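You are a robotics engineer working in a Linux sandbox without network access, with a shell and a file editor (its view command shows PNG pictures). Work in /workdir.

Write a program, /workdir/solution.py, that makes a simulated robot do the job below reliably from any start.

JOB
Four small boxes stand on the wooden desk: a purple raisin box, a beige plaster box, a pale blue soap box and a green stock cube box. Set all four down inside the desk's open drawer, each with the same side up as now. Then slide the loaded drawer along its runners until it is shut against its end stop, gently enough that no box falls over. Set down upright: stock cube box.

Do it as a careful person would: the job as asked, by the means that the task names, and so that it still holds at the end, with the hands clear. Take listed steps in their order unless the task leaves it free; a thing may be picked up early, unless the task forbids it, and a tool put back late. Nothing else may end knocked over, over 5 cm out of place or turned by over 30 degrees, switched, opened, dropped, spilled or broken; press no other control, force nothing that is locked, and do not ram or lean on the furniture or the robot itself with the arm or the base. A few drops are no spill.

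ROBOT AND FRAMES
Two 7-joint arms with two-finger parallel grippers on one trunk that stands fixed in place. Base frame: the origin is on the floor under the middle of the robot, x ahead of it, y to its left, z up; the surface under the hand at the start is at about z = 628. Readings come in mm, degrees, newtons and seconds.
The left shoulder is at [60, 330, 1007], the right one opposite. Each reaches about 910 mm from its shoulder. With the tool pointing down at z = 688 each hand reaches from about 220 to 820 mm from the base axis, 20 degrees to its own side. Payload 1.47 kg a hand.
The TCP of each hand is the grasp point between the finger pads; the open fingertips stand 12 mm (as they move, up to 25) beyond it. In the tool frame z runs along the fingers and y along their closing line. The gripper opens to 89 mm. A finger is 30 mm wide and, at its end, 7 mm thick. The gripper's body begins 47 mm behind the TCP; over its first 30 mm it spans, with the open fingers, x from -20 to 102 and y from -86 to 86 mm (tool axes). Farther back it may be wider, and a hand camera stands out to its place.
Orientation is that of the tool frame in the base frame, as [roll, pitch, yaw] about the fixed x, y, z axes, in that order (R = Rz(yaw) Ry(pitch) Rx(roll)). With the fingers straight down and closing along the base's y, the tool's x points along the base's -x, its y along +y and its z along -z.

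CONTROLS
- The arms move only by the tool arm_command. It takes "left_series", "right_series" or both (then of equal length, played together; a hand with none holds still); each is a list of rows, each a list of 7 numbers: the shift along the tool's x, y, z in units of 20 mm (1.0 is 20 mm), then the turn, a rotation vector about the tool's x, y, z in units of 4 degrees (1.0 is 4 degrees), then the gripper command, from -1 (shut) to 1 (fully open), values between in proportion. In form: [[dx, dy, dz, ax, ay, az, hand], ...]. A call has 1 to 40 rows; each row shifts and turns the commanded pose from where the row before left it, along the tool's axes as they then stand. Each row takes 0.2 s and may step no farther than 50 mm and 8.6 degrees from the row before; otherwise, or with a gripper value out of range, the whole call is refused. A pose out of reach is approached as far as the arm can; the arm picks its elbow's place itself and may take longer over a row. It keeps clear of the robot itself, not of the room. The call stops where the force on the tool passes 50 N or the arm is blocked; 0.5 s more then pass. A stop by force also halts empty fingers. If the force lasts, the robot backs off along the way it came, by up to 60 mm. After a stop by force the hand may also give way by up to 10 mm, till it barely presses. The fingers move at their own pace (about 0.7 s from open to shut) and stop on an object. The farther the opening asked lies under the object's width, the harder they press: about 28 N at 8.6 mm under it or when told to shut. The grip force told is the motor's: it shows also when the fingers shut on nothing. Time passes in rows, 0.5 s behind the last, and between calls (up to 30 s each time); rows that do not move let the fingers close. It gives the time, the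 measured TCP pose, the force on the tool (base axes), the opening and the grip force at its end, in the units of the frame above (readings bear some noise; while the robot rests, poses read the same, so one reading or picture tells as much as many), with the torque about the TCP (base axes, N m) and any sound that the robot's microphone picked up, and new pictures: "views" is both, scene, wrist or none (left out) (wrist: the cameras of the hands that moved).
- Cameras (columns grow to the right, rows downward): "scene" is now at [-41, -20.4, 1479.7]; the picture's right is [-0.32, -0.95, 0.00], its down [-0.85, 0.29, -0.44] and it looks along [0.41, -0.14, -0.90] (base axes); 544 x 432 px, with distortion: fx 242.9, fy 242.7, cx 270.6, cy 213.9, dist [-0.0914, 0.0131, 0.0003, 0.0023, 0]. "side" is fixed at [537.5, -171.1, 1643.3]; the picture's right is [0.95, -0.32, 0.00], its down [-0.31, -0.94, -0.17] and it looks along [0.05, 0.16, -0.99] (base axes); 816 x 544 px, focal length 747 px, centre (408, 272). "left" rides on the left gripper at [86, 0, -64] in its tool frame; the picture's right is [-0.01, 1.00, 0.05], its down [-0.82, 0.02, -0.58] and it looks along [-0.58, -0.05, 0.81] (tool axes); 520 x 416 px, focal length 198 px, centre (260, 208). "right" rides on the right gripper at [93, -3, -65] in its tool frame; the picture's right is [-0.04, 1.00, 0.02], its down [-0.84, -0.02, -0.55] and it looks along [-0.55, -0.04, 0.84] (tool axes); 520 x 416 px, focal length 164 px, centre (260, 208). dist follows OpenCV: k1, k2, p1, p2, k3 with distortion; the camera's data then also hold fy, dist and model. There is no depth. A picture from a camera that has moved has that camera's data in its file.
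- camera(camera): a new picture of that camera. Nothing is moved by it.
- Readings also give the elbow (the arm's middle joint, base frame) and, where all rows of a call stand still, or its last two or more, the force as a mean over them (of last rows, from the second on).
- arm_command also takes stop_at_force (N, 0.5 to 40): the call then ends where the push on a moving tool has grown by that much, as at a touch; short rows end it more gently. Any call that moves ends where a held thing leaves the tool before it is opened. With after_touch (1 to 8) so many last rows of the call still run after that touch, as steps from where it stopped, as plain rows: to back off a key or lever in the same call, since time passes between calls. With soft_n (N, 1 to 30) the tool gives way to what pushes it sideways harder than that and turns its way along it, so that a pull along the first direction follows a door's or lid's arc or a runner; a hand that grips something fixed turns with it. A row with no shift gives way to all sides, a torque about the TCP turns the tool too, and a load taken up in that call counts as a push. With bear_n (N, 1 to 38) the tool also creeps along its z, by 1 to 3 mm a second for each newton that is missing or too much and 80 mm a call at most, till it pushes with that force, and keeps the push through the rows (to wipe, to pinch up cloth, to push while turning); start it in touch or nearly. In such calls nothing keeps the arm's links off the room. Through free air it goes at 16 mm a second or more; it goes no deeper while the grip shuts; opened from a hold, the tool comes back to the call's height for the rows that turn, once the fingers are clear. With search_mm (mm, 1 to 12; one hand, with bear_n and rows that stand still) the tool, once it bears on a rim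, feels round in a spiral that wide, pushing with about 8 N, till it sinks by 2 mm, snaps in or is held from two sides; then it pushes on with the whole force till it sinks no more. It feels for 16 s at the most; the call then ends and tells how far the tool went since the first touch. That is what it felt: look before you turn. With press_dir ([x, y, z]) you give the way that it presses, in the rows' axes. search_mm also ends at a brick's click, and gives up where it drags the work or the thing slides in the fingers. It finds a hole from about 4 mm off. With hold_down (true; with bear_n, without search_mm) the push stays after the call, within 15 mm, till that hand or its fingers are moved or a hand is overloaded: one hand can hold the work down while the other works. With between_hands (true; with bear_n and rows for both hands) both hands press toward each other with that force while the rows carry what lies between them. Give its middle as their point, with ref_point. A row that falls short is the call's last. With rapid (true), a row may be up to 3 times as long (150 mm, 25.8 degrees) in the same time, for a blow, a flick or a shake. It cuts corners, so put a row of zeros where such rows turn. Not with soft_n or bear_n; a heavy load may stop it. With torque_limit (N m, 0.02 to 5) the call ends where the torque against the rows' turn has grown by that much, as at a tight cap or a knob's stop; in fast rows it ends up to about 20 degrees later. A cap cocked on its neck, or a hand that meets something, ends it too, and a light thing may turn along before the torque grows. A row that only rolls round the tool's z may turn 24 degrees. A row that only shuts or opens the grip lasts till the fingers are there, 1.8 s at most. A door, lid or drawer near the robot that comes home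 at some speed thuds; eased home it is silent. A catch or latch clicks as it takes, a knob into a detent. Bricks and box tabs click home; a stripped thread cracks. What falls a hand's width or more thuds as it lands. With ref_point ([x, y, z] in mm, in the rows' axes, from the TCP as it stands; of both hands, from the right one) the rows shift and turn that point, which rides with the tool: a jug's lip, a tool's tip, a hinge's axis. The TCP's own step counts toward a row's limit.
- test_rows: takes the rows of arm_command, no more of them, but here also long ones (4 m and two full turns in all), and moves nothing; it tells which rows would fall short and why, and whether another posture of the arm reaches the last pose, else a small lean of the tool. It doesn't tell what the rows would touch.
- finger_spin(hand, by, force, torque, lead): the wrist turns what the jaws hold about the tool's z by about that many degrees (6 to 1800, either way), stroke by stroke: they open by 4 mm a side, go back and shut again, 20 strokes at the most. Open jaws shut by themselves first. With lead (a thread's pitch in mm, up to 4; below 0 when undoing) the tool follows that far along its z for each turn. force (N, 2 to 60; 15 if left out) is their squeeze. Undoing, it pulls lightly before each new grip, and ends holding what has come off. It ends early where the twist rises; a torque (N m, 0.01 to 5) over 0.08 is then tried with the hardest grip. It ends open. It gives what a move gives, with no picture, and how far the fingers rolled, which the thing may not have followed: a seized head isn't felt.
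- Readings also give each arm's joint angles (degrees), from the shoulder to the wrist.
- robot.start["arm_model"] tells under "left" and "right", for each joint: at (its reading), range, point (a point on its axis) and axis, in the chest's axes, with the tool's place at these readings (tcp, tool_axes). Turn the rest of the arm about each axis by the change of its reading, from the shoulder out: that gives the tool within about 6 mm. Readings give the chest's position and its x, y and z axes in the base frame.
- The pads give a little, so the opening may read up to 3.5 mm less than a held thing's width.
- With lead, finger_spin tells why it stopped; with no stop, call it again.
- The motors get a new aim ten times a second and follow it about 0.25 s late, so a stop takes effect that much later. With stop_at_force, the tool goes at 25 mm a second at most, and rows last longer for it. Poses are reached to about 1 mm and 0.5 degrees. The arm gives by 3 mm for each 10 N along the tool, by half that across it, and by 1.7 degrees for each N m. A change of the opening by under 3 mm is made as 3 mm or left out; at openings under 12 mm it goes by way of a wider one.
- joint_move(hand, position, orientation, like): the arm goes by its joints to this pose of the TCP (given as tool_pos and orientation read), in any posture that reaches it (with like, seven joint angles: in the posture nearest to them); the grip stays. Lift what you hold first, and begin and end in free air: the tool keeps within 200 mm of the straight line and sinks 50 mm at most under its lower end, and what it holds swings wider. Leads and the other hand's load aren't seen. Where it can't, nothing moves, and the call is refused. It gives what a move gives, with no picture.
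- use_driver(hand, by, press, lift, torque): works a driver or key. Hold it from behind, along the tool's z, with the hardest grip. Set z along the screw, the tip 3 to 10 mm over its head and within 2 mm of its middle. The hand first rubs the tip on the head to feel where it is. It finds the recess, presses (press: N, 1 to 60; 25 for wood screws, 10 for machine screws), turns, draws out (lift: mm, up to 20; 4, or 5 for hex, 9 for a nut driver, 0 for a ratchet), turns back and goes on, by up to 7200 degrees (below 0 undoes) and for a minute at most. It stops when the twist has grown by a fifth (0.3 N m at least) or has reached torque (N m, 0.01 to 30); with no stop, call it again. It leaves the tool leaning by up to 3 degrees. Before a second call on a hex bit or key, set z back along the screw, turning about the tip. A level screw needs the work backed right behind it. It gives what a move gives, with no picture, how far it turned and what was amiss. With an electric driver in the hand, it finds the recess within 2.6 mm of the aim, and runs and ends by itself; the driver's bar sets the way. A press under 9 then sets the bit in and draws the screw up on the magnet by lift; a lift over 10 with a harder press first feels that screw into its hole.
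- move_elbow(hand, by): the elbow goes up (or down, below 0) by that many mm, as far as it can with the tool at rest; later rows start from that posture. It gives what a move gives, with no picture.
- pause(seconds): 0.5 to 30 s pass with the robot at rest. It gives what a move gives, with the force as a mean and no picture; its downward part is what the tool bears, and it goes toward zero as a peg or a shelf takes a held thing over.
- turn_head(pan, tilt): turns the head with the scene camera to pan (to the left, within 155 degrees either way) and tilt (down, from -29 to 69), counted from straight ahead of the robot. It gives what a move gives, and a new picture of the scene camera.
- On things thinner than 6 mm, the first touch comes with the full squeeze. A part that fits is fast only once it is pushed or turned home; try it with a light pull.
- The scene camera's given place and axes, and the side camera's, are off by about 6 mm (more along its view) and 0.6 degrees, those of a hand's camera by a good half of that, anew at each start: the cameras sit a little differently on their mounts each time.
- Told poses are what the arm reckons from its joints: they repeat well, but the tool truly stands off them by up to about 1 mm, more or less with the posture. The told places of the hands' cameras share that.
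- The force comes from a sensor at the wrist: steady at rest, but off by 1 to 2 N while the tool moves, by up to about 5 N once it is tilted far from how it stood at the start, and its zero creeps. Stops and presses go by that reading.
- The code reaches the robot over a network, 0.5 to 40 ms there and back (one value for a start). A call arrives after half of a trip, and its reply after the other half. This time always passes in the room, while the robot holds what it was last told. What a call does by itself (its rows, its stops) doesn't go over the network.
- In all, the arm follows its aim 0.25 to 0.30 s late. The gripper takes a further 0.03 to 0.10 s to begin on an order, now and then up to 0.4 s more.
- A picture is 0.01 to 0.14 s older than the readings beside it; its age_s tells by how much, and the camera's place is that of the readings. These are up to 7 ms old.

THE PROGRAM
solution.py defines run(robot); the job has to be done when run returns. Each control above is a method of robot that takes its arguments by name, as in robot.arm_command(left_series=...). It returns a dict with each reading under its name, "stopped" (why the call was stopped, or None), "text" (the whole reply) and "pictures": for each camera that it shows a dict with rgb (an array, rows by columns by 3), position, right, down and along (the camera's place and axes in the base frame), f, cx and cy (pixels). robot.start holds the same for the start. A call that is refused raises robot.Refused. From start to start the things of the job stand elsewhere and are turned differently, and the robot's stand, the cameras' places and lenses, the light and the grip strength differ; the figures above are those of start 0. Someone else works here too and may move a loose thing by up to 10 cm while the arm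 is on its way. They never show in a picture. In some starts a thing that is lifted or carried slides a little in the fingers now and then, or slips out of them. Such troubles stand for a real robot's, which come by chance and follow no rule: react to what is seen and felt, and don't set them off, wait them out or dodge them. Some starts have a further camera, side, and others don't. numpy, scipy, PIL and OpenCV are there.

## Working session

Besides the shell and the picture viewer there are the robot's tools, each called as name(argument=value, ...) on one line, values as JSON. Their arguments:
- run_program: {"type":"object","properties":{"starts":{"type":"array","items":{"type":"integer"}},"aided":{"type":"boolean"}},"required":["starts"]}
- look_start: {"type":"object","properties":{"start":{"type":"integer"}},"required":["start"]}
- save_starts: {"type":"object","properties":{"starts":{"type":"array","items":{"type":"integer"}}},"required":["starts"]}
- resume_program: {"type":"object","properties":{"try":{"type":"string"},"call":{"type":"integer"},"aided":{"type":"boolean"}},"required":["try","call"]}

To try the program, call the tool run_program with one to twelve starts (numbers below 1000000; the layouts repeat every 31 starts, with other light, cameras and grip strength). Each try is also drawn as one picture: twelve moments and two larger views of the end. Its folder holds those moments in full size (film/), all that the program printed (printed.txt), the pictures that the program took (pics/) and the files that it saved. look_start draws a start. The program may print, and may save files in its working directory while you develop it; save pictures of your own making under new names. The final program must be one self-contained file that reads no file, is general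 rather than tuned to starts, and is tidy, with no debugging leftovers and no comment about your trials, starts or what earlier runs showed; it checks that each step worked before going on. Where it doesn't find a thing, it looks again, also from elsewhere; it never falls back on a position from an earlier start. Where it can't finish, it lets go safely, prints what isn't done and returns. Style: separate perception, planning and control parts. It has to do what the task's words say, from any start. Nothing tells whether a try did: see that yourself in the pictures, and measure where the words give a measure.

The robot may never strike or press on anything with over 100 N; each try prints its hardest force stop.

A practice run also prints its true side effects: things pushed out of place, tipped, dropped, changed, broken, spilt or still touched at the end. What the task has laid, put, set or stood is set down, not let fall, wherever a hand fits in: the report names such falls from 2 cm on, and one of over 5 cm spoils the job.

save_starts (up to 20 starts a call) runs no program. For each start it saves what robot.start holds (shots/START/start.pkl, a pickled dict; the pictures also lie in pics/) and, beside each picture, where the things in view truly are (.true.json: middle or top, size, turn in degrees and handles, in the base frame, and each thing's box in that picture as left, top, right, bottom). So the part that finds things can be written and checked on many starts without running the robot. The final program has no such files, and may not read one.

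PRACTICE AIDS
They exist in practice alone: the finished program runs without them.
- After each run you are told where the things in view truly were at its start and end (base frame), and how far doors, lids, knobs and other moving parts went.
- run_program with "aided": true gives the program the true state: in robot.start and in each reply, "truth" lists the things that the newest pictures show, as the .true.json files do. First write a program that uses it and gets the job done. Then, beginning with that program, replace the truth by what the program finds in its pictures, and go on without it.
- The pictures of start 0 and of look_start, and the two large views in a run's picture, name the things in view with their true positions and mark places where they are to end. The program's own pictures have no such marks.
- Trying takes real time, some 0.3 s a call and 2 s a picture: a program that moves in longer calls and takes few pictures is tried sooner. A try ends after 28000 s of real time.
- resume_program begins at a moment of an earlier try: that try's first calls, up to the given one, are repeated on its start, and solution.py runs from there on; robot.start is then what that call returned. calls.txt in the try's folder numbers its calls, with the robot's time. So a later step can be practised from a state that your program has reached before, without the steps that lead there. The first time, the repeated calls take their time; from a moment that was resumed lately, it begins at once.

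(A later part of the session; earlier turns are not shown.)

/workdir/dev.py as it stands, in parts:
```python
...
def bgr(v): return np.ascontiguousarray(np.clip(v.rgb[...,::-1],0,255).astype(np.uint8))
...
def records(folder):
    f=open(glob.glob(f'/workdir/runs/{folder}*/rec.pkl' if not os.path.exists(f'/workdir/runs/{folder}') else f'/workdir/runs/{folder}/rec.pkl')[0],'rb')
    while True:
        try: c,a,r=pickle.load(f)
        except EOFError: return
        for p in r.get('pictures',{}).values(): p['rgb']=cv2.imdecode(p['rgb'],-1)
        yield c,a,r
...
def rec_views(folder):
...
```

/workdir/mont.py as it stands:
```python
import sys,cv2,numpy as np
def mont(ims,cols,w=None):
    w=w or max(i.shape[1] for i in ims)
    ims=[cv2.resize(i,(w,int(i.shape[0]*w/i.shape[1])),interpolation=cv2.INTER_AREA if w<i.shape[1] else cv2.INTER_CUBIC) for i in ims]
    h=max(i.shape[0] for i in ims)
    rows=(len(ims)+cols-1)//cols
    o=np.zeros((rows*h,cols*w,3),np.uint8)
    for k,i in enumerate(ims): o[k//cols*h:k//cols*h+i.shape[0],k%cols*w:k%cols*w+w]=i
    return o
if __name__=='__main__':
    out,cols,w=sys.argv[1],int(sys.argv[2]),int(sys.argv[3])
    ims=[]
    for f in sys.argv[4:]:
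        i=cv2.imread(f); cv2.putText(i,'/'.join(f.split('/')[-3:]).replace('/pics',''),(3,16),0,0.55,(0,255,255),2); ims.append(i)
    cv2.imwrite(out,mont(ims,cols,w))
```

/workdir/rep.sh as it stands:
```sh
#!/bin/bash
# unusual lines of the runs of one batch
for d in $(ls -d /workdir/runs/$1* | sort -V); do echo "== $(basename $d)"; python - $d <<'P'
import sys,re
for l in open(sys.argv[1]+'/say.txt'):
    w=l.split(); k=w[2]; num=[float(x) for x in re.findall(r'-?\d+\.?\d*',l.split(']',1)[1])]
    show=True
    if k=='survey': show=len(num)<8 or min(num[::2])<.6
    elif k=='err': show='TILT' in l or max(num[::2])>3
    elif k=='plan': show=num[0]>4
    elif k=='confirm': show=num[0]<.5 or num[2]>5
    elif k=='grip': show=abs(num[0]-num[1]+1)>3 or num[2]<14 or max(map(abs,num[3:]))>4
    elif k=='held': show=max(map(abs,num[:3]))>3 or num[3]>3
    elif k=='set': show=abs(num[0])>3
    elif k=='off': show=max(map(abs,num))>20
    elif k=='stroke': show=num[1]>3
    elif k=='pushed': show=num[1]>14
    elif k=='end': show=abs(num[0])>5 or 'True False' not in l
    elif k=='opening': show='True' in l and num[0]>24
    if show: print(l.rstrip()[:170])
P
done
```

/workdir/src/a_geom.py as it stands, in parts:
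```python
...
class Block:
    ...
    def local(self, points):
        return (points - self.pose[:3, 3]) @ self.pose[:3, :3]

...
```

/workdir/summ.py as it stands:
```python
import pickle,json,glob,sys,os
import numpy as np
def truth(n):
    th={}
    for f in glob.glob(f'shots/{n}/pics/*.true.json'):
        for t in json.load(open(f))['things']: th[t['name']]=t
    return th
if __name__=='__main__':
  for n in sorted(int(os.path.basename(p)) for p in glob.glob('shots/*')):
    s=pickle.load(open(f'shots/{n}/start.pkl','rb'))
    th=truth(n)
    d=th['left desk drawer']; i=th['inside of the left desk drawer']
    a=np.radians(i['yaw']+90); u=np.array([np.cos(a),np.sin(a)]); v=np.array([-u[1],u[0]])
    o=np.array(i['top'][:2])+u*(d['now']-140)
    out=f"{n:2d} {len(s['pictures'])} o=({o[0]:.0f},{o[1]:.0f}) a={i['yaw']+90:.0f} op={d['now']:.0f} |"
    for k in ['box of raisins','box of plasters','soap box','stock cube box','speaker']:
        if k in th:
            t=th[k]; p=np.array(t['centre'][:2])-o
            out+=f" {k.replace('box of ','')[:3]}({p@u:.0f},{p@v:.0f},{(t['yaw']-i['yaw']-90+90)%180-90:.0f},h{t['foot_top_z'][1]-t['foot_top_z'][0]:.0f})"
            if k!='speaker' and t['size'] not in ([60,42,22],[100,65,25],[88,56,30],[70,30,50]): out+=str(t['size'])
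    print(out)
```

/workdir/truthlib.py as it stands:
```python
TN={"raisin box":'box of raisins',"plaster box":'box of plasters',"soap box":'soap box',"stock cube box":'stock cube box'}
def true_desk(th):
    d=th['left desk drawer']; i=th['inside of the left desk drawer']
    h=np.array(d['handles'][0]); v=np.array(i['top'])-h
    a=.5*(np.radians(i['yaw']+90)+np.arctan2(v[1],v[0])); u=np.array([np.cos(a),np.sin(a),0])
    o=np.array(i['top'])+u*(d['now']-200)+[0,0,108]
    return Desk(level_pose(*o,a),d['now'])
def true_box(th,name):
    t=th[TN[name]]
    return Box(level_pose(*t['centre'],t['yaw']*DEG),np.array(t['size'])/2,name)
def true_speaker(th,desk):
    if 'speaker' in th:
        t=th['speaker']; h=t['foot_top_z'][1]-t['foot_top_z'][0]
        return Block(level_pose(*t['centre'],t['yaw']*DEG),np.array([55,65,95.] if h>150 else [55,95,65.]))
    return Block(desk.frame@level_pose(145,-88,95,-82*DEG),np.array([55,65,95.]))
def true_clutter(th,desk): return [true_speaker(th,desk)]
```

run_program(starts=[93,94,95,96,97,98,99,100,101,102,103,104], aided=true)

```text
start 93: the program ran to its end; ended at 239 s after 145 calls; force stops 0; side effects: none; picture: runs/007_start93/film.png
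truly, at the start (base frame, mm): box of raisins middle [647.0, 32.0, 747.0], turned -92.0 degrees; inside of the left desk drawer top [496.0, -175.0, 628.0], turned -86.0 degrees; box of plasters middle [781.0, -110.0, 748.0], turned -161.0 degrees; soap box middle [639.0, -171.0, 751.0], turned 4.0 degrees; stock cube box middle [704.0, 24.0, 761.0], turned -81.0 degrees; left desk drawer middle [488.0, -175.0, 643.0], slid to 278.0 (shut 0.0, open 300.0); storage box lid middle [754.0, -439.0, 892.0], turned -86.0 degrees; speaker middle [725.0, -245.0, 831.0], turned -78.0 degrees; storage box middle [754.0, -439.0, 811.0], turned -86.0 degrees
truly, at the end (base frame, mm): box of raisins middle [732.0, -28.0, 639.0], turned -86.0 degrees; box of plasters middle [716.0, -176.0, 640.0], turned -176.0 degrees; soap box middle [753.0, -283.0, 643.0], turned -86.0 degrees; stock cube box middle [670.0, -97.0, 653.0], turned 4.0 degrees; left desk drawer middle [765.0, -155.0, 643.0], slid to -0.0 (shut 0.0, open 300.0)
truly, parts that move: left desk drawer slides from 0 (shut) to 300 (open) mm: 278 at the start, -0 to 278 on the way, -0 at the end
All four boxes are in the shut drawer.

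start 94: the program ran to its end; ended at 224 s after 140 calls; force stops 0; side effects: none; picture: runs/007_start94/film.png
truly, at the start (base frame, mm): box of raisins middle [628.0, 657.0, 746.0], turned 7.0 degrees; inside of the left desk drawer top [503.0, 347.0, 627.0], turned -50.0 degrees; box of plasters middle [730.0, 604.0, 747.0], turned 45.0 degrees; soap box middle [618.0, 472.0, 750.0], turned 44.0 degrees; stock cube box middle [533.0, 646.0, 760.0], turned 101.0 degrees; left desk drawer middle [497.0, 341.0, 642.0], slid to 274.8 (shut 0.0, open 300.0); speaker middle [728.0, 427.0, 830.0], turned -37.0 degrees
truly, at the end (base frame, mm): box of raisins middle [666.0, 469.0, 638.0], turned 40.0 degrees; box of plasters middle [758.0, 392.0, 639.0], turned -51.0 degrees; soap box middle [613.0, 591.0, 642.0], turned 130.0 degrees; stock cube box middle [722.0, 532.0, 652.0], turned 40.0 degrees; left desk drawer middle [708.0, 518.0, 642.0], slid to -0.0 (shut 0.0, open 300.0)
truly, parts that move: left desk drawer slides from 0 (shut) to 300 (open) mm: 274.8 at the start, -0 to 274.8 on the way, -0 at the end
All four boxes are in the shut drawer.

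start 95: the program ran to its end; ended at 253 s after 150 calls; force stops 0; side effects: none; picture: runs/007_start95/film.png
truly, at the start (base frame, mm): box of raisins middle [598.0, 6.0, 751.0], turned 179.0 degrees; inside of the left desk drawer top [525.0, -155.0, 632.0], turned -88.0 degrees; box of plasters middle [739.0, -54.0, 753.0], turned -177.0 degrees; soap box middle [601.0, -160.0, 755.0], turned 2.0 degrees; stock cube box middle [728.0, 56.0, 765.0], turned -148.0 degrees; left desk drawer middle [517.0, -155.0, 647.0], slid to 211.2 (shut 0.0, open 300.0); speaker middle [684.0, -240.0, 835.0], turned -83.0 degrees; storage box lid middle [705.0, -432.0, 896.0], turned -88.0 degrees; storage box middle [705.0, -432.0, 815.0], turned -88.0 degrees
truly, at the end (base frame, mm): box of raisins middle [668.0, -295.0, 643.0], turned 61.0 degrees; box of plasters middle [665.0, -180.0, 645.0], turned 46.0 degrees; soap box middle [653.0, -8.0, 647.0], turned 92.0 degrees; stock cube box middle [638.0, -106.0, 657.0], turned 61.0 degrees; left desk drawer middle [728.0, -149.0, 647.0], slid to -0.0 (shut 0.0, open 300.0)
truly, parts that move: left desk drawer slides from 0 (shut) to 300 (open) mm: 211.2 at the start, -0 to 211.2 on the way, -0 at the end; right desk drawer slides from 0 (shut) to 300 (open) mm: -0 at the start, -0 to -0 on the way, -0 at the end
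All four boxes are in the shut drawer.

start 96: the program ran to its end; ended at 221 s after 139 calls; force stops 0; side effects: none; picture: runs/007_start96/film.png
truly, at the start (base frame, mm): box of raisins middle [578.0, -454.0, 758.0], turned 114.0 degrees; inside of the left desk drawer top [474.0, -692.0, 639.0], turned -85.0 degrees; box of plasters middle [763.0, -591.0, 759.0], turned -38.0 degrees; soap box middle [570.0, -608.0, 762.0], turned 57.0 degrees; stock cube box middle [733.0, -447.0, 772.0], turned -117.0 degrees; left desk drawer middle [466.0, -693.0, 654.0], slid to 229.1 (shut 0.0, open 300.0); living room door lever middle [642.0, 283.0, 1028.0], turned to -0.0 degrees (shut 0.0, open 40.0); speaker middle [654.0, -765.0, 842.0], turned -83.0 degrees
truly, at the end (base frame, mm): box of raisins middle [604.0, -776.0, 650.0], turned 5.0 degrees; box of plasters middle [622.0, -660.0, 651.0], turned -175.0 degrees; soap box middle [623.0, -547.0, 654.0], turned -85.0 degrees; stock cube box middle [683.0, -810.0, 664.0], turned 5.0 degrees; left desk drawer middle [694.0, -671.0, 654.0], slid to -0.0 (shut 0.0, open 300.0); living room door middle [591.0, 557.0, 1006.0], turned to 95.0 degrees (shut 0.0, open 100.0); living room door lever middle [642.0, 283.0, 1028.0], turned to -0.0 degrees (shut 0.0, open 40.0)
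truly, parts that move: left desk drawer slides from 0 (shut) to 300 (open) mm: 229.1 at the start, -0 to 229.1 on the way, -0 at the end; living room door lever turns from 0 (shut) to 40 (open) degrees: -0 at the start, -0 to -0 on the way, -0 at the end; living room door turns from 0 (shut) to 100 (open) degrees: 95 at the start, 95 to 95 on the way, 95 at the end; right desk drawer slides from 0 (shut) to 300 (open) mm: -0 at the start, -0 to -0 on the way, -0 at the end
All four boxes are in the shut drawer.

start 97: the program ran to its end; ended at 246 s after 155 calls; force stops 0; side effects: stock box tipped; picture: runs/007_start97/film.png
truly, at the start (base frame, mm): box of raisins middle [416.0, 700.0, 748.0], turned -110.0 degrees; inside of the left desk drawer top [514.0, 432.0, 630.0], turned -38.0 degrees; box of plasters middle [477.0, 629.0, 750.0], turned 54.0 degrees; soap box middle [601.0, 531.0, 752.0], turned 52.0 degrees; stock cube box middle [563.0, 747.0, 762.0], turned 170.0 degrees; left desk drawer middle [509.0, 425.0, 644.0], slid to 267.0 (shut 0.0, open 300.0); speaker middle [713.0, 544.0, 832.0], turned -30.0 degrees
truly, at the end (base frame, mm): box of raisins middle [665.0, 530.0, 640.0], turned -129.0 degrees; box of plasters middle [553.0, 643.0, 642.0], turned 52.0 degrees; soap box middle [705.0, 622.0, 644.0], turned 97.0 degrees; stock cube box middle [764.0, 509.0, 644.0], turned 142.0 degrees; left desk drawer middle [674.0, 635.0, 644.0], slid to -0.0 (shut 0.0, open 300.0)
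truly, parts that move: left desk drawer slides from 0 (shut) to 300 (open) mm: 267 at the start, -0 to 267 on the way, -0 at the end; right desk drawer slides from 0 (shut) to 300 (open) mm: -0 at the start, -0 to -0 on the way, -0 at the end
Looking again, as the stock cube box slipped out of the fingers.
All four boxes are in the shut drawer.

start 98: the program ran to its end; ended at 222 s after 137 calls; force stops 0; side effects: none; picture: runs/007_start98/film.png
truly, at the start (base frame, mm): box of raisins middle [662.0, -69.0, 758.0], turned 25.0 degrees; inside of the left desk drawer top [683.0, -393.0, 639.0], turned -48.0 degrees; box of plasters middle [693.0, -213.0, 760.0], turned -140.0 degrees; soap box middle [765.0, -287.0, 762.0], turned 41.0 degrees; stock cube box middle [839.0, -145.0, 772.0], turned 66.0 degrees; left desk drawer middle [677.0, -399.0, 654.0], slid to 266.6 (shut 0.0, open 300.0)
truly, at the end (base frame, mm): box of raisins middle [852.0, -324.0, 650.0], turned 42.0 degrees; box of plasters middle [860.0, -212.0, 652.0], turned -138.0 degrees; soap box middle [951.0, -281.0, 654.0], turned 42.0 degrees; stock cube box middle [770.0, -133.0, 664.0], turned 132.0 degrees; left desk drawer middle [875.0, -220.0, 654.0], slid to -0.0 (shut 0.0, open 300.0)
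truly, parts that move: left desk drawer slides from 0 (shut) to 300 (open) mm: 266.6 at the start, -0 to 266.6 on the way, -0 at the end
All four boxes are in the shut drawer.

start 99: the program ran to its end; ended at 222 s after 139 calls; force stops 0; side effects: none; picture: runs/007_start99/film.png
truly, at the start (base frame, mm): box of raisins middle [741.0, -509.0, 757.0], turned -173.0 degrees; inside of the left desk drawer top [454.0, -732.0, 638.0], turned -85.0 degrees; box of plasters middle [758.0, -667.0, 759.0], turned 172.0 degrees; soap box middle [595.0, -628.0, 761.0], turned 26.0 degrees; stock cube box middle [610.0, -507.0, 771.0], turned -48.0 degrees; left desk drawer middle [446.0, -733.0, 653.0], slid to 224.2 (shut 0.0, open 300.0); living room door lever middle [633.0, 240.0, 1027.0], turned to -0.0 degrees (shut 0.0, open 40.0)
truly, at the end (base frame, mm): box of raisins middle [568.0, -737.0, 649.0], turned 4.0 degrees; box of plasters middle [612.0, -823.0, 651.0], turned -145.0 degrees; soap box middle [624.0, -666.0, 653.0], turned 49.0 degrees; stock cube box middle [570.0, -592.0, 663.0], turned -41.0 degrees; left desk drawer middle [669.0, -715.0, 653.0], slid to -0.0 (shut 0.0, open 300.0); living room door middle [587.0, 515.0, 1005.0], turned to 95.0 degrees (shut 0.0, open 100.0); living room door lever middle [633.0, 240.0, 1027.0], turned to -0.0 degrees (shut 0.0, open 40.0)
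truly, parts that move: left desk drawer slides from 0 (shut) to 300 (open) mm: 224.2 at the start, -0 to 224.2 on the way, -0 at the end; living room door lever turns from 0 (shut) to 40 (open) degrees: -0 at the start, -0 to -0 on the way, -0 at the end; living room door turns from 0 (shut) to 100 (open) degrees: 95 at the start, 95 to 95 on the way, 95 at the end
All four boxes are in the shut drawer.

start 100: the program ran to its end; ended at 231 s after 141 calls; force stops 0; side effects: none; picture: runs/007_start100/film.png
truly, at the start (base frame, mm): box of raisins middle [479.0, 786.0, 747.0], turned -63.0 degrees; inside of the left desk drawer top [489.0, 454.0, 628.0], turned -42.0 degrees; box of plasters middle [654.0, 703.0, 748.0], turned -38.0 degrees; soap box middle [557.0, 520.0, 751.0], turned 48.0 degrees; stock cube box middle [462.0, 657.0, 761.0], turned 40.0 degrees; left desk drawer middle [484.0, 448.0, 643.0], slid to 228.8 (shut 0.0, open 300.0); speaker middle [673.0, 523.0, 831.0], turned -41.0 degrees; storage box lid middle [825.0, 408.0, 892.0], turned -42.0 degrees
truly, at the end (base frame, mm): box of raisins middle [691.0, 483.0, 639.0], turned 168.0 degrees; box of plasters middle [594.0, 615.0, 640.0], turned 79.0 degrees; soap box middle [491.0, 659.0, 643.0], turned 153.0 degrees; stock cube box middle [663.0, 559.0, 653.0], turned -132.0 degrees; left desk drawer middle [636.0, 619.0, 643.0], slid to -0.0 (shut 0.0, open 300.0)
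truly, parts that move: left desk drawer slides from 0 (shut) to 300 (open) mm: 228.8 at the start, -0 to 228.8 on the way, -0 at the end; right desk drawer slides from 0 (shut) to 300 (open) mm: -0 at the start, -0 to -0 on the way, -0 at the end
All four boxes are in the shut drawer.

start 101: the program ran to its end; ended at 217 s after 137 calls; force stops 0; side effects: none; picture: runs/007_start101/film.png
truly, at the start (base frame, mm): box of raisins middle [751.0, 150.0, 759.0], turned 88.0 degrees; inside of the left desk drawer top [783.0, -216.0, 640.0], turned -38.0 degrees; box of plasters middle [712.0, -119.0, 761.0], turned -27.0 degrees; soap box middle [829.0, -170.0, 763.0], turned 52.0 degrees; stock cube box middle [817.0, 37.0, 773.0], turned 163.0 degrees; left desk drawer middle [778.0, -223.0, 655.0], slid to 200.0 (shut 0.0, open 300.0); living room door lever middle [179.0, 558.0, 1029.0], turned to -0.0 degrees (shut 0.0, open 40.0)
truly, at the end (base frame, mm): box of raisins middle [804.0, -38.0, 651.0], turned 96.0 degrees; box of plasters middle [849.0, -129.0, 653.0], turned -129.0 degrees; soap box middle [938.0, -183.0, 655.0], turned 51.0 degrees; stock cube box middle [972.0, -222.0, 665.0], turned -128.0 degrees; left desk drawer middle [902.0, -66.0, 655.0], slid to -0.0 (shut 0.0, open 300.0); living room door lever middle [179.0, 558.0, 1029.0], turned to -0.0 degrees (shut 0.0, open 40.0)
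truly, parts that move: left desk drawer slides from 0 (shut) to 300 (open) mm: 200 at the start, -0 to 200 on the way, -0 at the end; living room door lever turns from 0 (shut) to 40 (open) degrees: -0 at the start, -0 to -0 on the way, -0 at the end; right desk drawer slides from 0 (shut) to 300 (open) mm: -0 at the start, -0 to -0 on the way, -0 at the end
All four boxes are in the shut drawer.

start 102: the program ran to its end; ended at 254 s after 163 calls; force stops 0; side effects: none; picture: runs/007_start102/film.png
truly, at the start (base frame, mm): box of raisins middle [425.0, -559.0, 756.0], turned 103.0 degrees; inside of the left desk drawer top [365.0, -747.0, 637.0], turned -93.0 degrees; box of plasters middle [665.0, -704.0, 758.0], turned 165.0 degrees; soap box middle [500.0, -668.0, 760.0], turned 91.0 degrees; stock cube box middle [602.0, -561.0, 770.0], turned 106.0 degrees; left desk drawer middle [356.0, -747.0, 652.0], slid to 206.3 (shut 0.0, open 300.0); living room door lever middle [647.0, 195.0, 1026.0], turned to -0.0 degrees (shut 0.0, open 40.0); speaker middle [514.0, -828.0, 810.0], turned -88.0 degrees
truly, at the end (base frame, mm): box of raisins middle [461.0, -783.0, 648.0], turned -2.0 degrees; box of plasters middle [484.0, -880.0, 650.0], turned 42.0 degrees; soap box middle [500.0, -694.0, 652.0], turned 57.0 degrees; stock cube box middle [514.0, -617.0, 662.0], turned -3.0 degrees; left desk drawer middle [563.0, -757.0, 652.0], slid to -0.0 (shut 0.0, open 300.0); living room door middle [635.0, 474.0, 1004.0], turned to 95.0 degrees (shut 0.0, open 100.0)
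truly, parts that move: left desk drawer slides from 0 (shut) to 300 (open) mm: 206.3 at the start, -0 to 206.3 on the way, -0 at the end; living room door lever turns from 0 (shut) to 40 (open) degrees: -0 at the start, -0 to -0 on the way, -0 at the end; living room door turns from 0 (shut) to 100 (open) degrees: 95 at the start, 95 to 95 on the way, 95 at the end; right desk drawer slides from 0 (shut) to 300 (open) mm: -0 at the start, -0 to -0 on the way, -0 at the end
Looking again, as the plaster box does not show where it was expected.
All four boxes are in the shut drawer.

start 103: the program ran to its end; ended at 275 s after 172 calls; force stops 0; side effects: none; picture: runs/007_start103/film.png
truly, at the start (base frame, mm): box of raisins middle [806.0, -34.0, 750.0], turned 115.0 degrees; inside of the left desk drawer top [486.0, -90.0, 631.0], turned -89.0 degrees; box of plasters middle [637.0, 141.0, 752.0], turned -169.0 degrees; soap box middle [677.0, -25.0, 754.0], turned 86.0 degrees; stock cube box middle [767.0, 66.0, 764.0], turned 140.0 degrees; left desk drawer middle [478.0, -90.0, 646.0], slid to 294.1 (shut 0.0, open 300.0); storage box lid middle [745.0, -367.0, 895.0], turned -89.0 degrees; speaker middle [717.0, -164.0, 834.0], turned -104.0 degrees; storage box middle [745.0, -367.0, 814.0], turned -89.0 degrees
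truly, at the end (base frame, mm): box of raisins middle [690.0, -50.0, 642.0], turned 0.0 degrees; box of plasters middle [720.0, -142.0, 644.0], turned -180.0 degrees; soap box middle [809.0, -1.0, 646.0], turned -179.0 degrees; stock cube box middle [775.0, -230.0, 656.0], turned 91.0 degrees; left desk drawer middle [772.0, -85.0, 646.0], slid to -0.0 (shut 0.0, open 300.0)
truly, parts that move: left desk drawer slides from 0 (shut) to 300 (open) mm: 294.1 at the start, -0 to 294.1 on the way, -0 at the end; right desk drawer slides from 0 (shut) to 300 (open) mm: -0 at the start, -0 to -0 on the way, -0 at the end
Looking again, as the plaster box does not show where it was expected.
Looking again, as the plaster box does not show where it was expected.
All four boxes are in the shut drawer.

start 104: the program ran to its end; ended at 295 s after 207 calls; force stops 0; side effects: soap box tipped; soap box was dropped, not set down; picture: runs/007_start104/film.png
truly, at the start (base frame, mm): box of raisins middle [565.0, 637.0, 760.0], turned -106.0 degrees; inside of the left desk drawer top [742.0, 312.0, 641.0], turned -4.0 degrees; box of plasters middle [678.0, 406.0, 761.0], turned 87.0 degrees; soap box middle [756.0, 403.0, 764.0], turned 86.0 degrees; stock cube box middle [610.0, 533.0, 774.0], turned 37.0 degrees; left desk drawer middle [741.0, 304.0, 656.0], slid to 226.3 (shut 0.0, open 300.0)
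truly, at the end (base frame, mm): box of raisins middle [620.0, 219.0, 652.0], turned -80.0 degrees; inside of the left desk drawer top [742.0, 312.0, 641.0], turned -4.0 degrees; box of plasters middle [718.0, 256.0, 653.0], turned 26.0 degrees; soap box middle [655.0, 185.0, 693.0], turned 22.0 degrees; stock cube box middle [618.0, 305.0, 666.0], turned -95.0 degrees; left desk drawer middle [741.0, 304.0, 656.0], slid to 226.4 (shut 0.0, open 300.0)
truly, parts that move: left desk drawer slides from 0 (shut) to 300 (open) mm: 226.3 at the start, 226.3 to 226.4 on the way, 226.4 at the end
Looking again, as the stock cube box does not show where it was expected.
Looking again, as the raisin box does not show where it was expected.
Looking again, as the plaster box does not show where it was expected.
Looking again, as the soap box slipped out of the fingers.
Giving up, as not all boxes could be stored.
Not done: the soap box is not in the drawer; the drawer is not shut.
```

```bash
cd /workdir; ./rep.sh 007; cat > t20.py <<'E'
from dev import *
f,a,b=sys.argv[1],int(sys.argv[2]),int(sys.argv[3]); d=None; th={}
for n,(c,k,r) in enumerate(records(f)):
    t=r.get('truth') or []
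    for x in (t['things'] if isinstance(t,dict) else t): th[x['name']]=x
    if d is None and 'left desk drawer' in th: d=true_desk(th)
    if a<=n<=b and 'refused' not in r:
        h=k.get('hand') or ('left' if 'left_series' in k else 'right' if 'right_series' in k else None)
        if h: p=np.array(r[h+'_tool_pos']); print(n,c,r['t'],d.local(p) if d else p,np.array(r[h+'_orientation']),r[h+'_finger_gap'],r[h+'_grip_force'],r[h+'_force'],len(k.get(h+'_series',[])),(r['stopped'] or '')[:100])
E
```

```text
== 007_start93
[22 #15]   err pla 3.1/-0 rai 4.2/-0 soa 3.7/0 sto 3.9/1
[31 #18]   err sto 3.5/0
[38 #23] confirm stock cube box 0.44 43 2.8
[38 #23]   err sto 3.4/0
[59 #37]   err sto 6.5/-0
[65 #40]   err rai 3.4/-0
[71 #45]   err rai 3.1/-0
[91 #59]   err rai 4.2/-0
[96 #62]   err soa 3.2/0
[102 #67]   err soa 3.1/0
[120 #78] set 3.3 [0.7 0.  0.4] 56.1
[126 #83]   err soa 4.0/-1
[126 #83] plan plaster box right cost 4.4 tilt 14 room 12.2 gap 89
[139 #92] confirm plaster box 0.42 50 0.7
[150 #99]   held [ 3.3 -0.1 -0.2] 0
[163 #107]   err pla 6.0/-0
[175 #117]   err sto 4.1/-0 rai 2.8/-1 soa 2.7/-1 pla 3.6/-0
[222 #135] HEARD heard: thud
[222 #135] end 1.8 1.7 True True
== 007_start94
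[101 #65] confirm plaster box 0.61 41 5.6
[107 #70] confirm plaster box 0.35 49 1.7
[209 #131] HEARD heard: thud
[209 #131] end 3.9 1.6 True True
== 007_start95
[68 #44] confirm plaster box 1.0 42 5.7
== 007_start96
[80 #54]   held [-0.4 -0.3 -7.1] 0
[86 #57] set 7.2 [-0.1  0.3 -0.9] 55.9
[155 #104]   held [-0.1  0.3 -6.8] 2
[161 #107] set 8.5 [ 0.   0.1 -0.1] 63.6
== 007_start97
[37 #24] TROUBLE the stock cube box slipped out of the fingers
[49 #35]   err pla 0.7/-0 rai 1.4/0 soa 1.1/0 sto 1.0/0 TILT90
[57 #38]   err sto 1.0/-0 TILT90
[64 #43]   err sto 1.0/-0 TILT90
[74 #51]   held [ 0.2 -0.4  0.1] 90
[88 #59]   err sto 0.9/-1 TILT90
[136 #91] confirm plaster box 0.42 53 0.8
[142 #96]   held [-1.1 -0.6 -8. ] 0
[148 #99] set 8.2 [ 0.   0.3 -0.3] 63.6
[175 #118]   held [-0.2  1.6 -4.4] 6
[182 #121] set 8.3 [ 0.3  0.7 -0.3] 56.1
[199 #135]   err sto 1.6/-1 TILT90 rai 1.7/1 pla 1.0/-1 soa 1.6/-0
[230 #146] HEARD heard: thud
[230 #146] end 1.7 1.0 True True
== 007_start98
[67 #43] confirm raisin box 0.37 51 1.6
== 007_start99
[42 #27]   held [ 0.5  0.5 -3.4] 1
[49 #30] set 3.6 [ 0.1  0.1 -0.3] 56.1
[103 #66] confirm raisin box 0.33 54 1.2
[112 #73]   held [-0.4 -0.3 -3.6] 0
[119 #76] set 4.0 [-0.3  0.   0.2] 41.1
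[145 #94] grip 62.4 63.7 24.8 [-1.6  1.1  4.3]
[208 #130] HEARD heard: thud
[208 #130] end 1.7 1.8 True True
== 007_start100
[87 #54]   held [-0.4  1.1 -6.8] 0
[93 #57] set 8.0 [-0.1  0.4  1.1] 41.2
[161 #104]   held [-0.5  1.2 -3.8] 3
[167 #107] set 8.4 [ 1.5 -0.8 -0.3] 56.0
== 007_start101
[88 #58] plan stock cube box right cost 6.3 tilt 45 room 16.0 gap 61
[129 #83] plan raisin box right cost 6.8 tilt 37 room 12.7 gap 89
[151 #100]   held [ 0.7 -0.3 -4.5] 8
[157 #103] set 9.6 [ 2.2 -0.6  0. ] 60.3
== 007_start102
[22 #15] survey [('pla', 0.77, 111, 'new'), ('rai', 0.54, 76, 'new'), ('soa', 0.79, 117, 'new'), ('sto', 0.73, 82, 'new')]
[39 #24] grip 27.2 29.7 13.7 [-0.2  0.3  0.7]
[142 #91] confirm plaster box 0.58 36 9.2
[145 #93] TROUBLE the plaster box does not show where it was expected
[171 #114] confirm plaster box 0.28 46 4.2
== 007_start103
[29 #19] TROUBLE the plaster box does not show where it was expected
[76 #51] confirm plaster box 1.0 42 7.8
[76 #51] TROUBLE the plaster box does not show where it was expected
== 007_start104
[34 #22] confirm stock cube box 0.0 54 4.0
[34 #22]   err sto 91.1/2
[37 #23] TROUBLE the stock cube box does not show where it was expected
[60 #41] confirm raisin box 0.27 49 2.4
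[62 #42] TROUBLE the raisin box does not show where it was expected
[85 #60] confirm raisin box 0.22 50 2.0
[146 #98] drag plaster box left 7.0 [-107.6  -22.8    0. ] [-0. -0. -1.]
[153 #102] confirm plaster box 0.71 38 5.5
[182 #120] TROUBLE the plaster box does not show where it was expected
[205 #138] confirm plaster box 0.45 53 2.8
[244 #164] STOP joint_move stopped (left hand): the held thing left the tool; the commanded pose is now the measured one
[244 #164] HEARD heard: thud
[244 #164] TROUBLE the soap box slipped out of the fingers
[255 #174] survey [('rai', 0.65, 62, 'old'), ('sto', 0.9, 51, 'old'), ('pla', 0.25, 89, 'old')]
[255 #174]   err rai 1.0/0 sto 0.6/1 pla 10.6/0
[268 #185] survey [('rai', 0.68, 79, 'old'), ('sto', 0.78, 64, 'old'), ('pla', 0.73, 88, 'new')]
[278 #195] survey [('rai', 0.52, 66, 'old'), ('sto', 0.8, 51, 'old'), ('pla', 0.75, 89, 'old'), ('soa', 0.34, 65, 'new')]
[288 #204] survey [('rai', 0.61, 57, 'old'), ('sto', 0.86, 58, 'old'), ('pla', 0.76, 93, 'old'), ('soa', 0.33, 75, 'new')]
```

```bash
cd /workdir && python t20.py 007_start97 19 26; python t20.py 007_start104 157 166; grep -n "plan\|grip" runs/007_start97/say.txt | head -3;  grep  "plan\|grip" runs/007_start104/say.txt | tail -2; cat > t21.py <<'E'
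from dev import *
M=[]
for a in sys.argv[2:]:
    f,ns=a.split(':'); ns=list(map(int,ns.split(',')))
    B,vs=rec_views(f)
    for v in vs:
        if v.n in ns: im=bgr(v); cv2.putText(im,f'{f[9:]}#{v.n}',(4,18),0,.6,(0,255,255),2); M.append(im)
cv2.imwrite('v/a.png',mont(M,int(sys.argv[1])))
E
python t21.py 3 007_start97:22,35 007_start104:174,195,204,41
```

```text
19 arm_command 28.3 [210.4 155.2 132.1] [180.   -0.1 169.8] 62.1 0.1 [-0.3, 0.1, 0.0] 1 
20 arm_command 32.5 [209.7 156.2  41.9] [179.8   0.2 169.8] 62.1 0.1 [-0.2, 0.4, 0.2] 18 
23 arm_command 35.1 [209.8 156.2  42.4] [179.8   0.3 169.8] 27.9 18.6 [-0.5, 0.2, 0.3] 2 
24 arm_command 37.3 [210.  155.4 131.6] [179.8   0.2 169.8] 29.7 0.8 [-0.4, 0.2, -1.1] 8 
25 arm_command 38.7 [210.2 155.4 131.8] [179.7   0.3 169.8] 88.5 0.0 [-0.1, 0.2, 0.1] 2 
26 joint_move 40.4 [ 31.4  85.  246.5] [176.2 -17.6 125.3] 88.5 0.0 [0.1, -0.3, 0.8] 0 
157 arm_command 233.5 [41.1 -7.5 99.9] [180.   21.1 -94.3] 88.7 0.0 [-0.3, 0.2, -0.2] 2 
158 arm_command 234.2 [41.1 -7.5 99.8] [180.   21.1 -94.3] 88.7 0.1 [-0.2, 0.2, -0.1] 1 
159 arm_command 237.6 [40.2 -7.4 31.4] [-179.8   20.7  -94.2] 88.7 0.1 [-0.3, 0.3, -0.3] 14 
162 arm_command 240.4 [40.4 -7.3 31.2] [-179.8   20.7  -94.2] 56.1 23.6 [-0.6, 0.1, -0.2] 2 
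163 arm_command 242.3 [41.  -7.5 99.8] [-179.8   20.7  -94.2] 56.1 23.2 [-0.2, 0.4, -1.4] 6 
164 joint_move 243.8 [-140.2   41.4  135.7] [ 172.4   -2.7 -104.1] 46.8 0.1 [0.1, 0.5, -0.1] 0 stopped (left hand): the held thing left the tool; the commanded pose is now the measured one
165 arm_command 245.2 [-139.9   41.2  135.5] [ 172.4   -2.7 -104.1] 88.7 0.0 [0.3, 0.1, 0.1] 2 
166 joint_move 247.6 [111.8 146.6 246.1] [-166.9  -20.8  -84.5] 88.7 0.0 [0.5, -0.6, 0.2] 0 
6:[17 #14] plan stock cube box left cost 0.0 tilt 0 room 16.0 gap 62
11:[35 #23] grip 27.9 29.6 18.6 [-0.5  0.2  0.3]
16:[49 #35] plan stock cube box left cost 0.0 tilt 0 room 12.0 gap 73
[226 #152] plan soap box left cost 1.2 tilt 21 room 13.1 gap 88
[240 #162] grip 56.1 56.3 23.6 [-0.6  0.1 -0.2]
```

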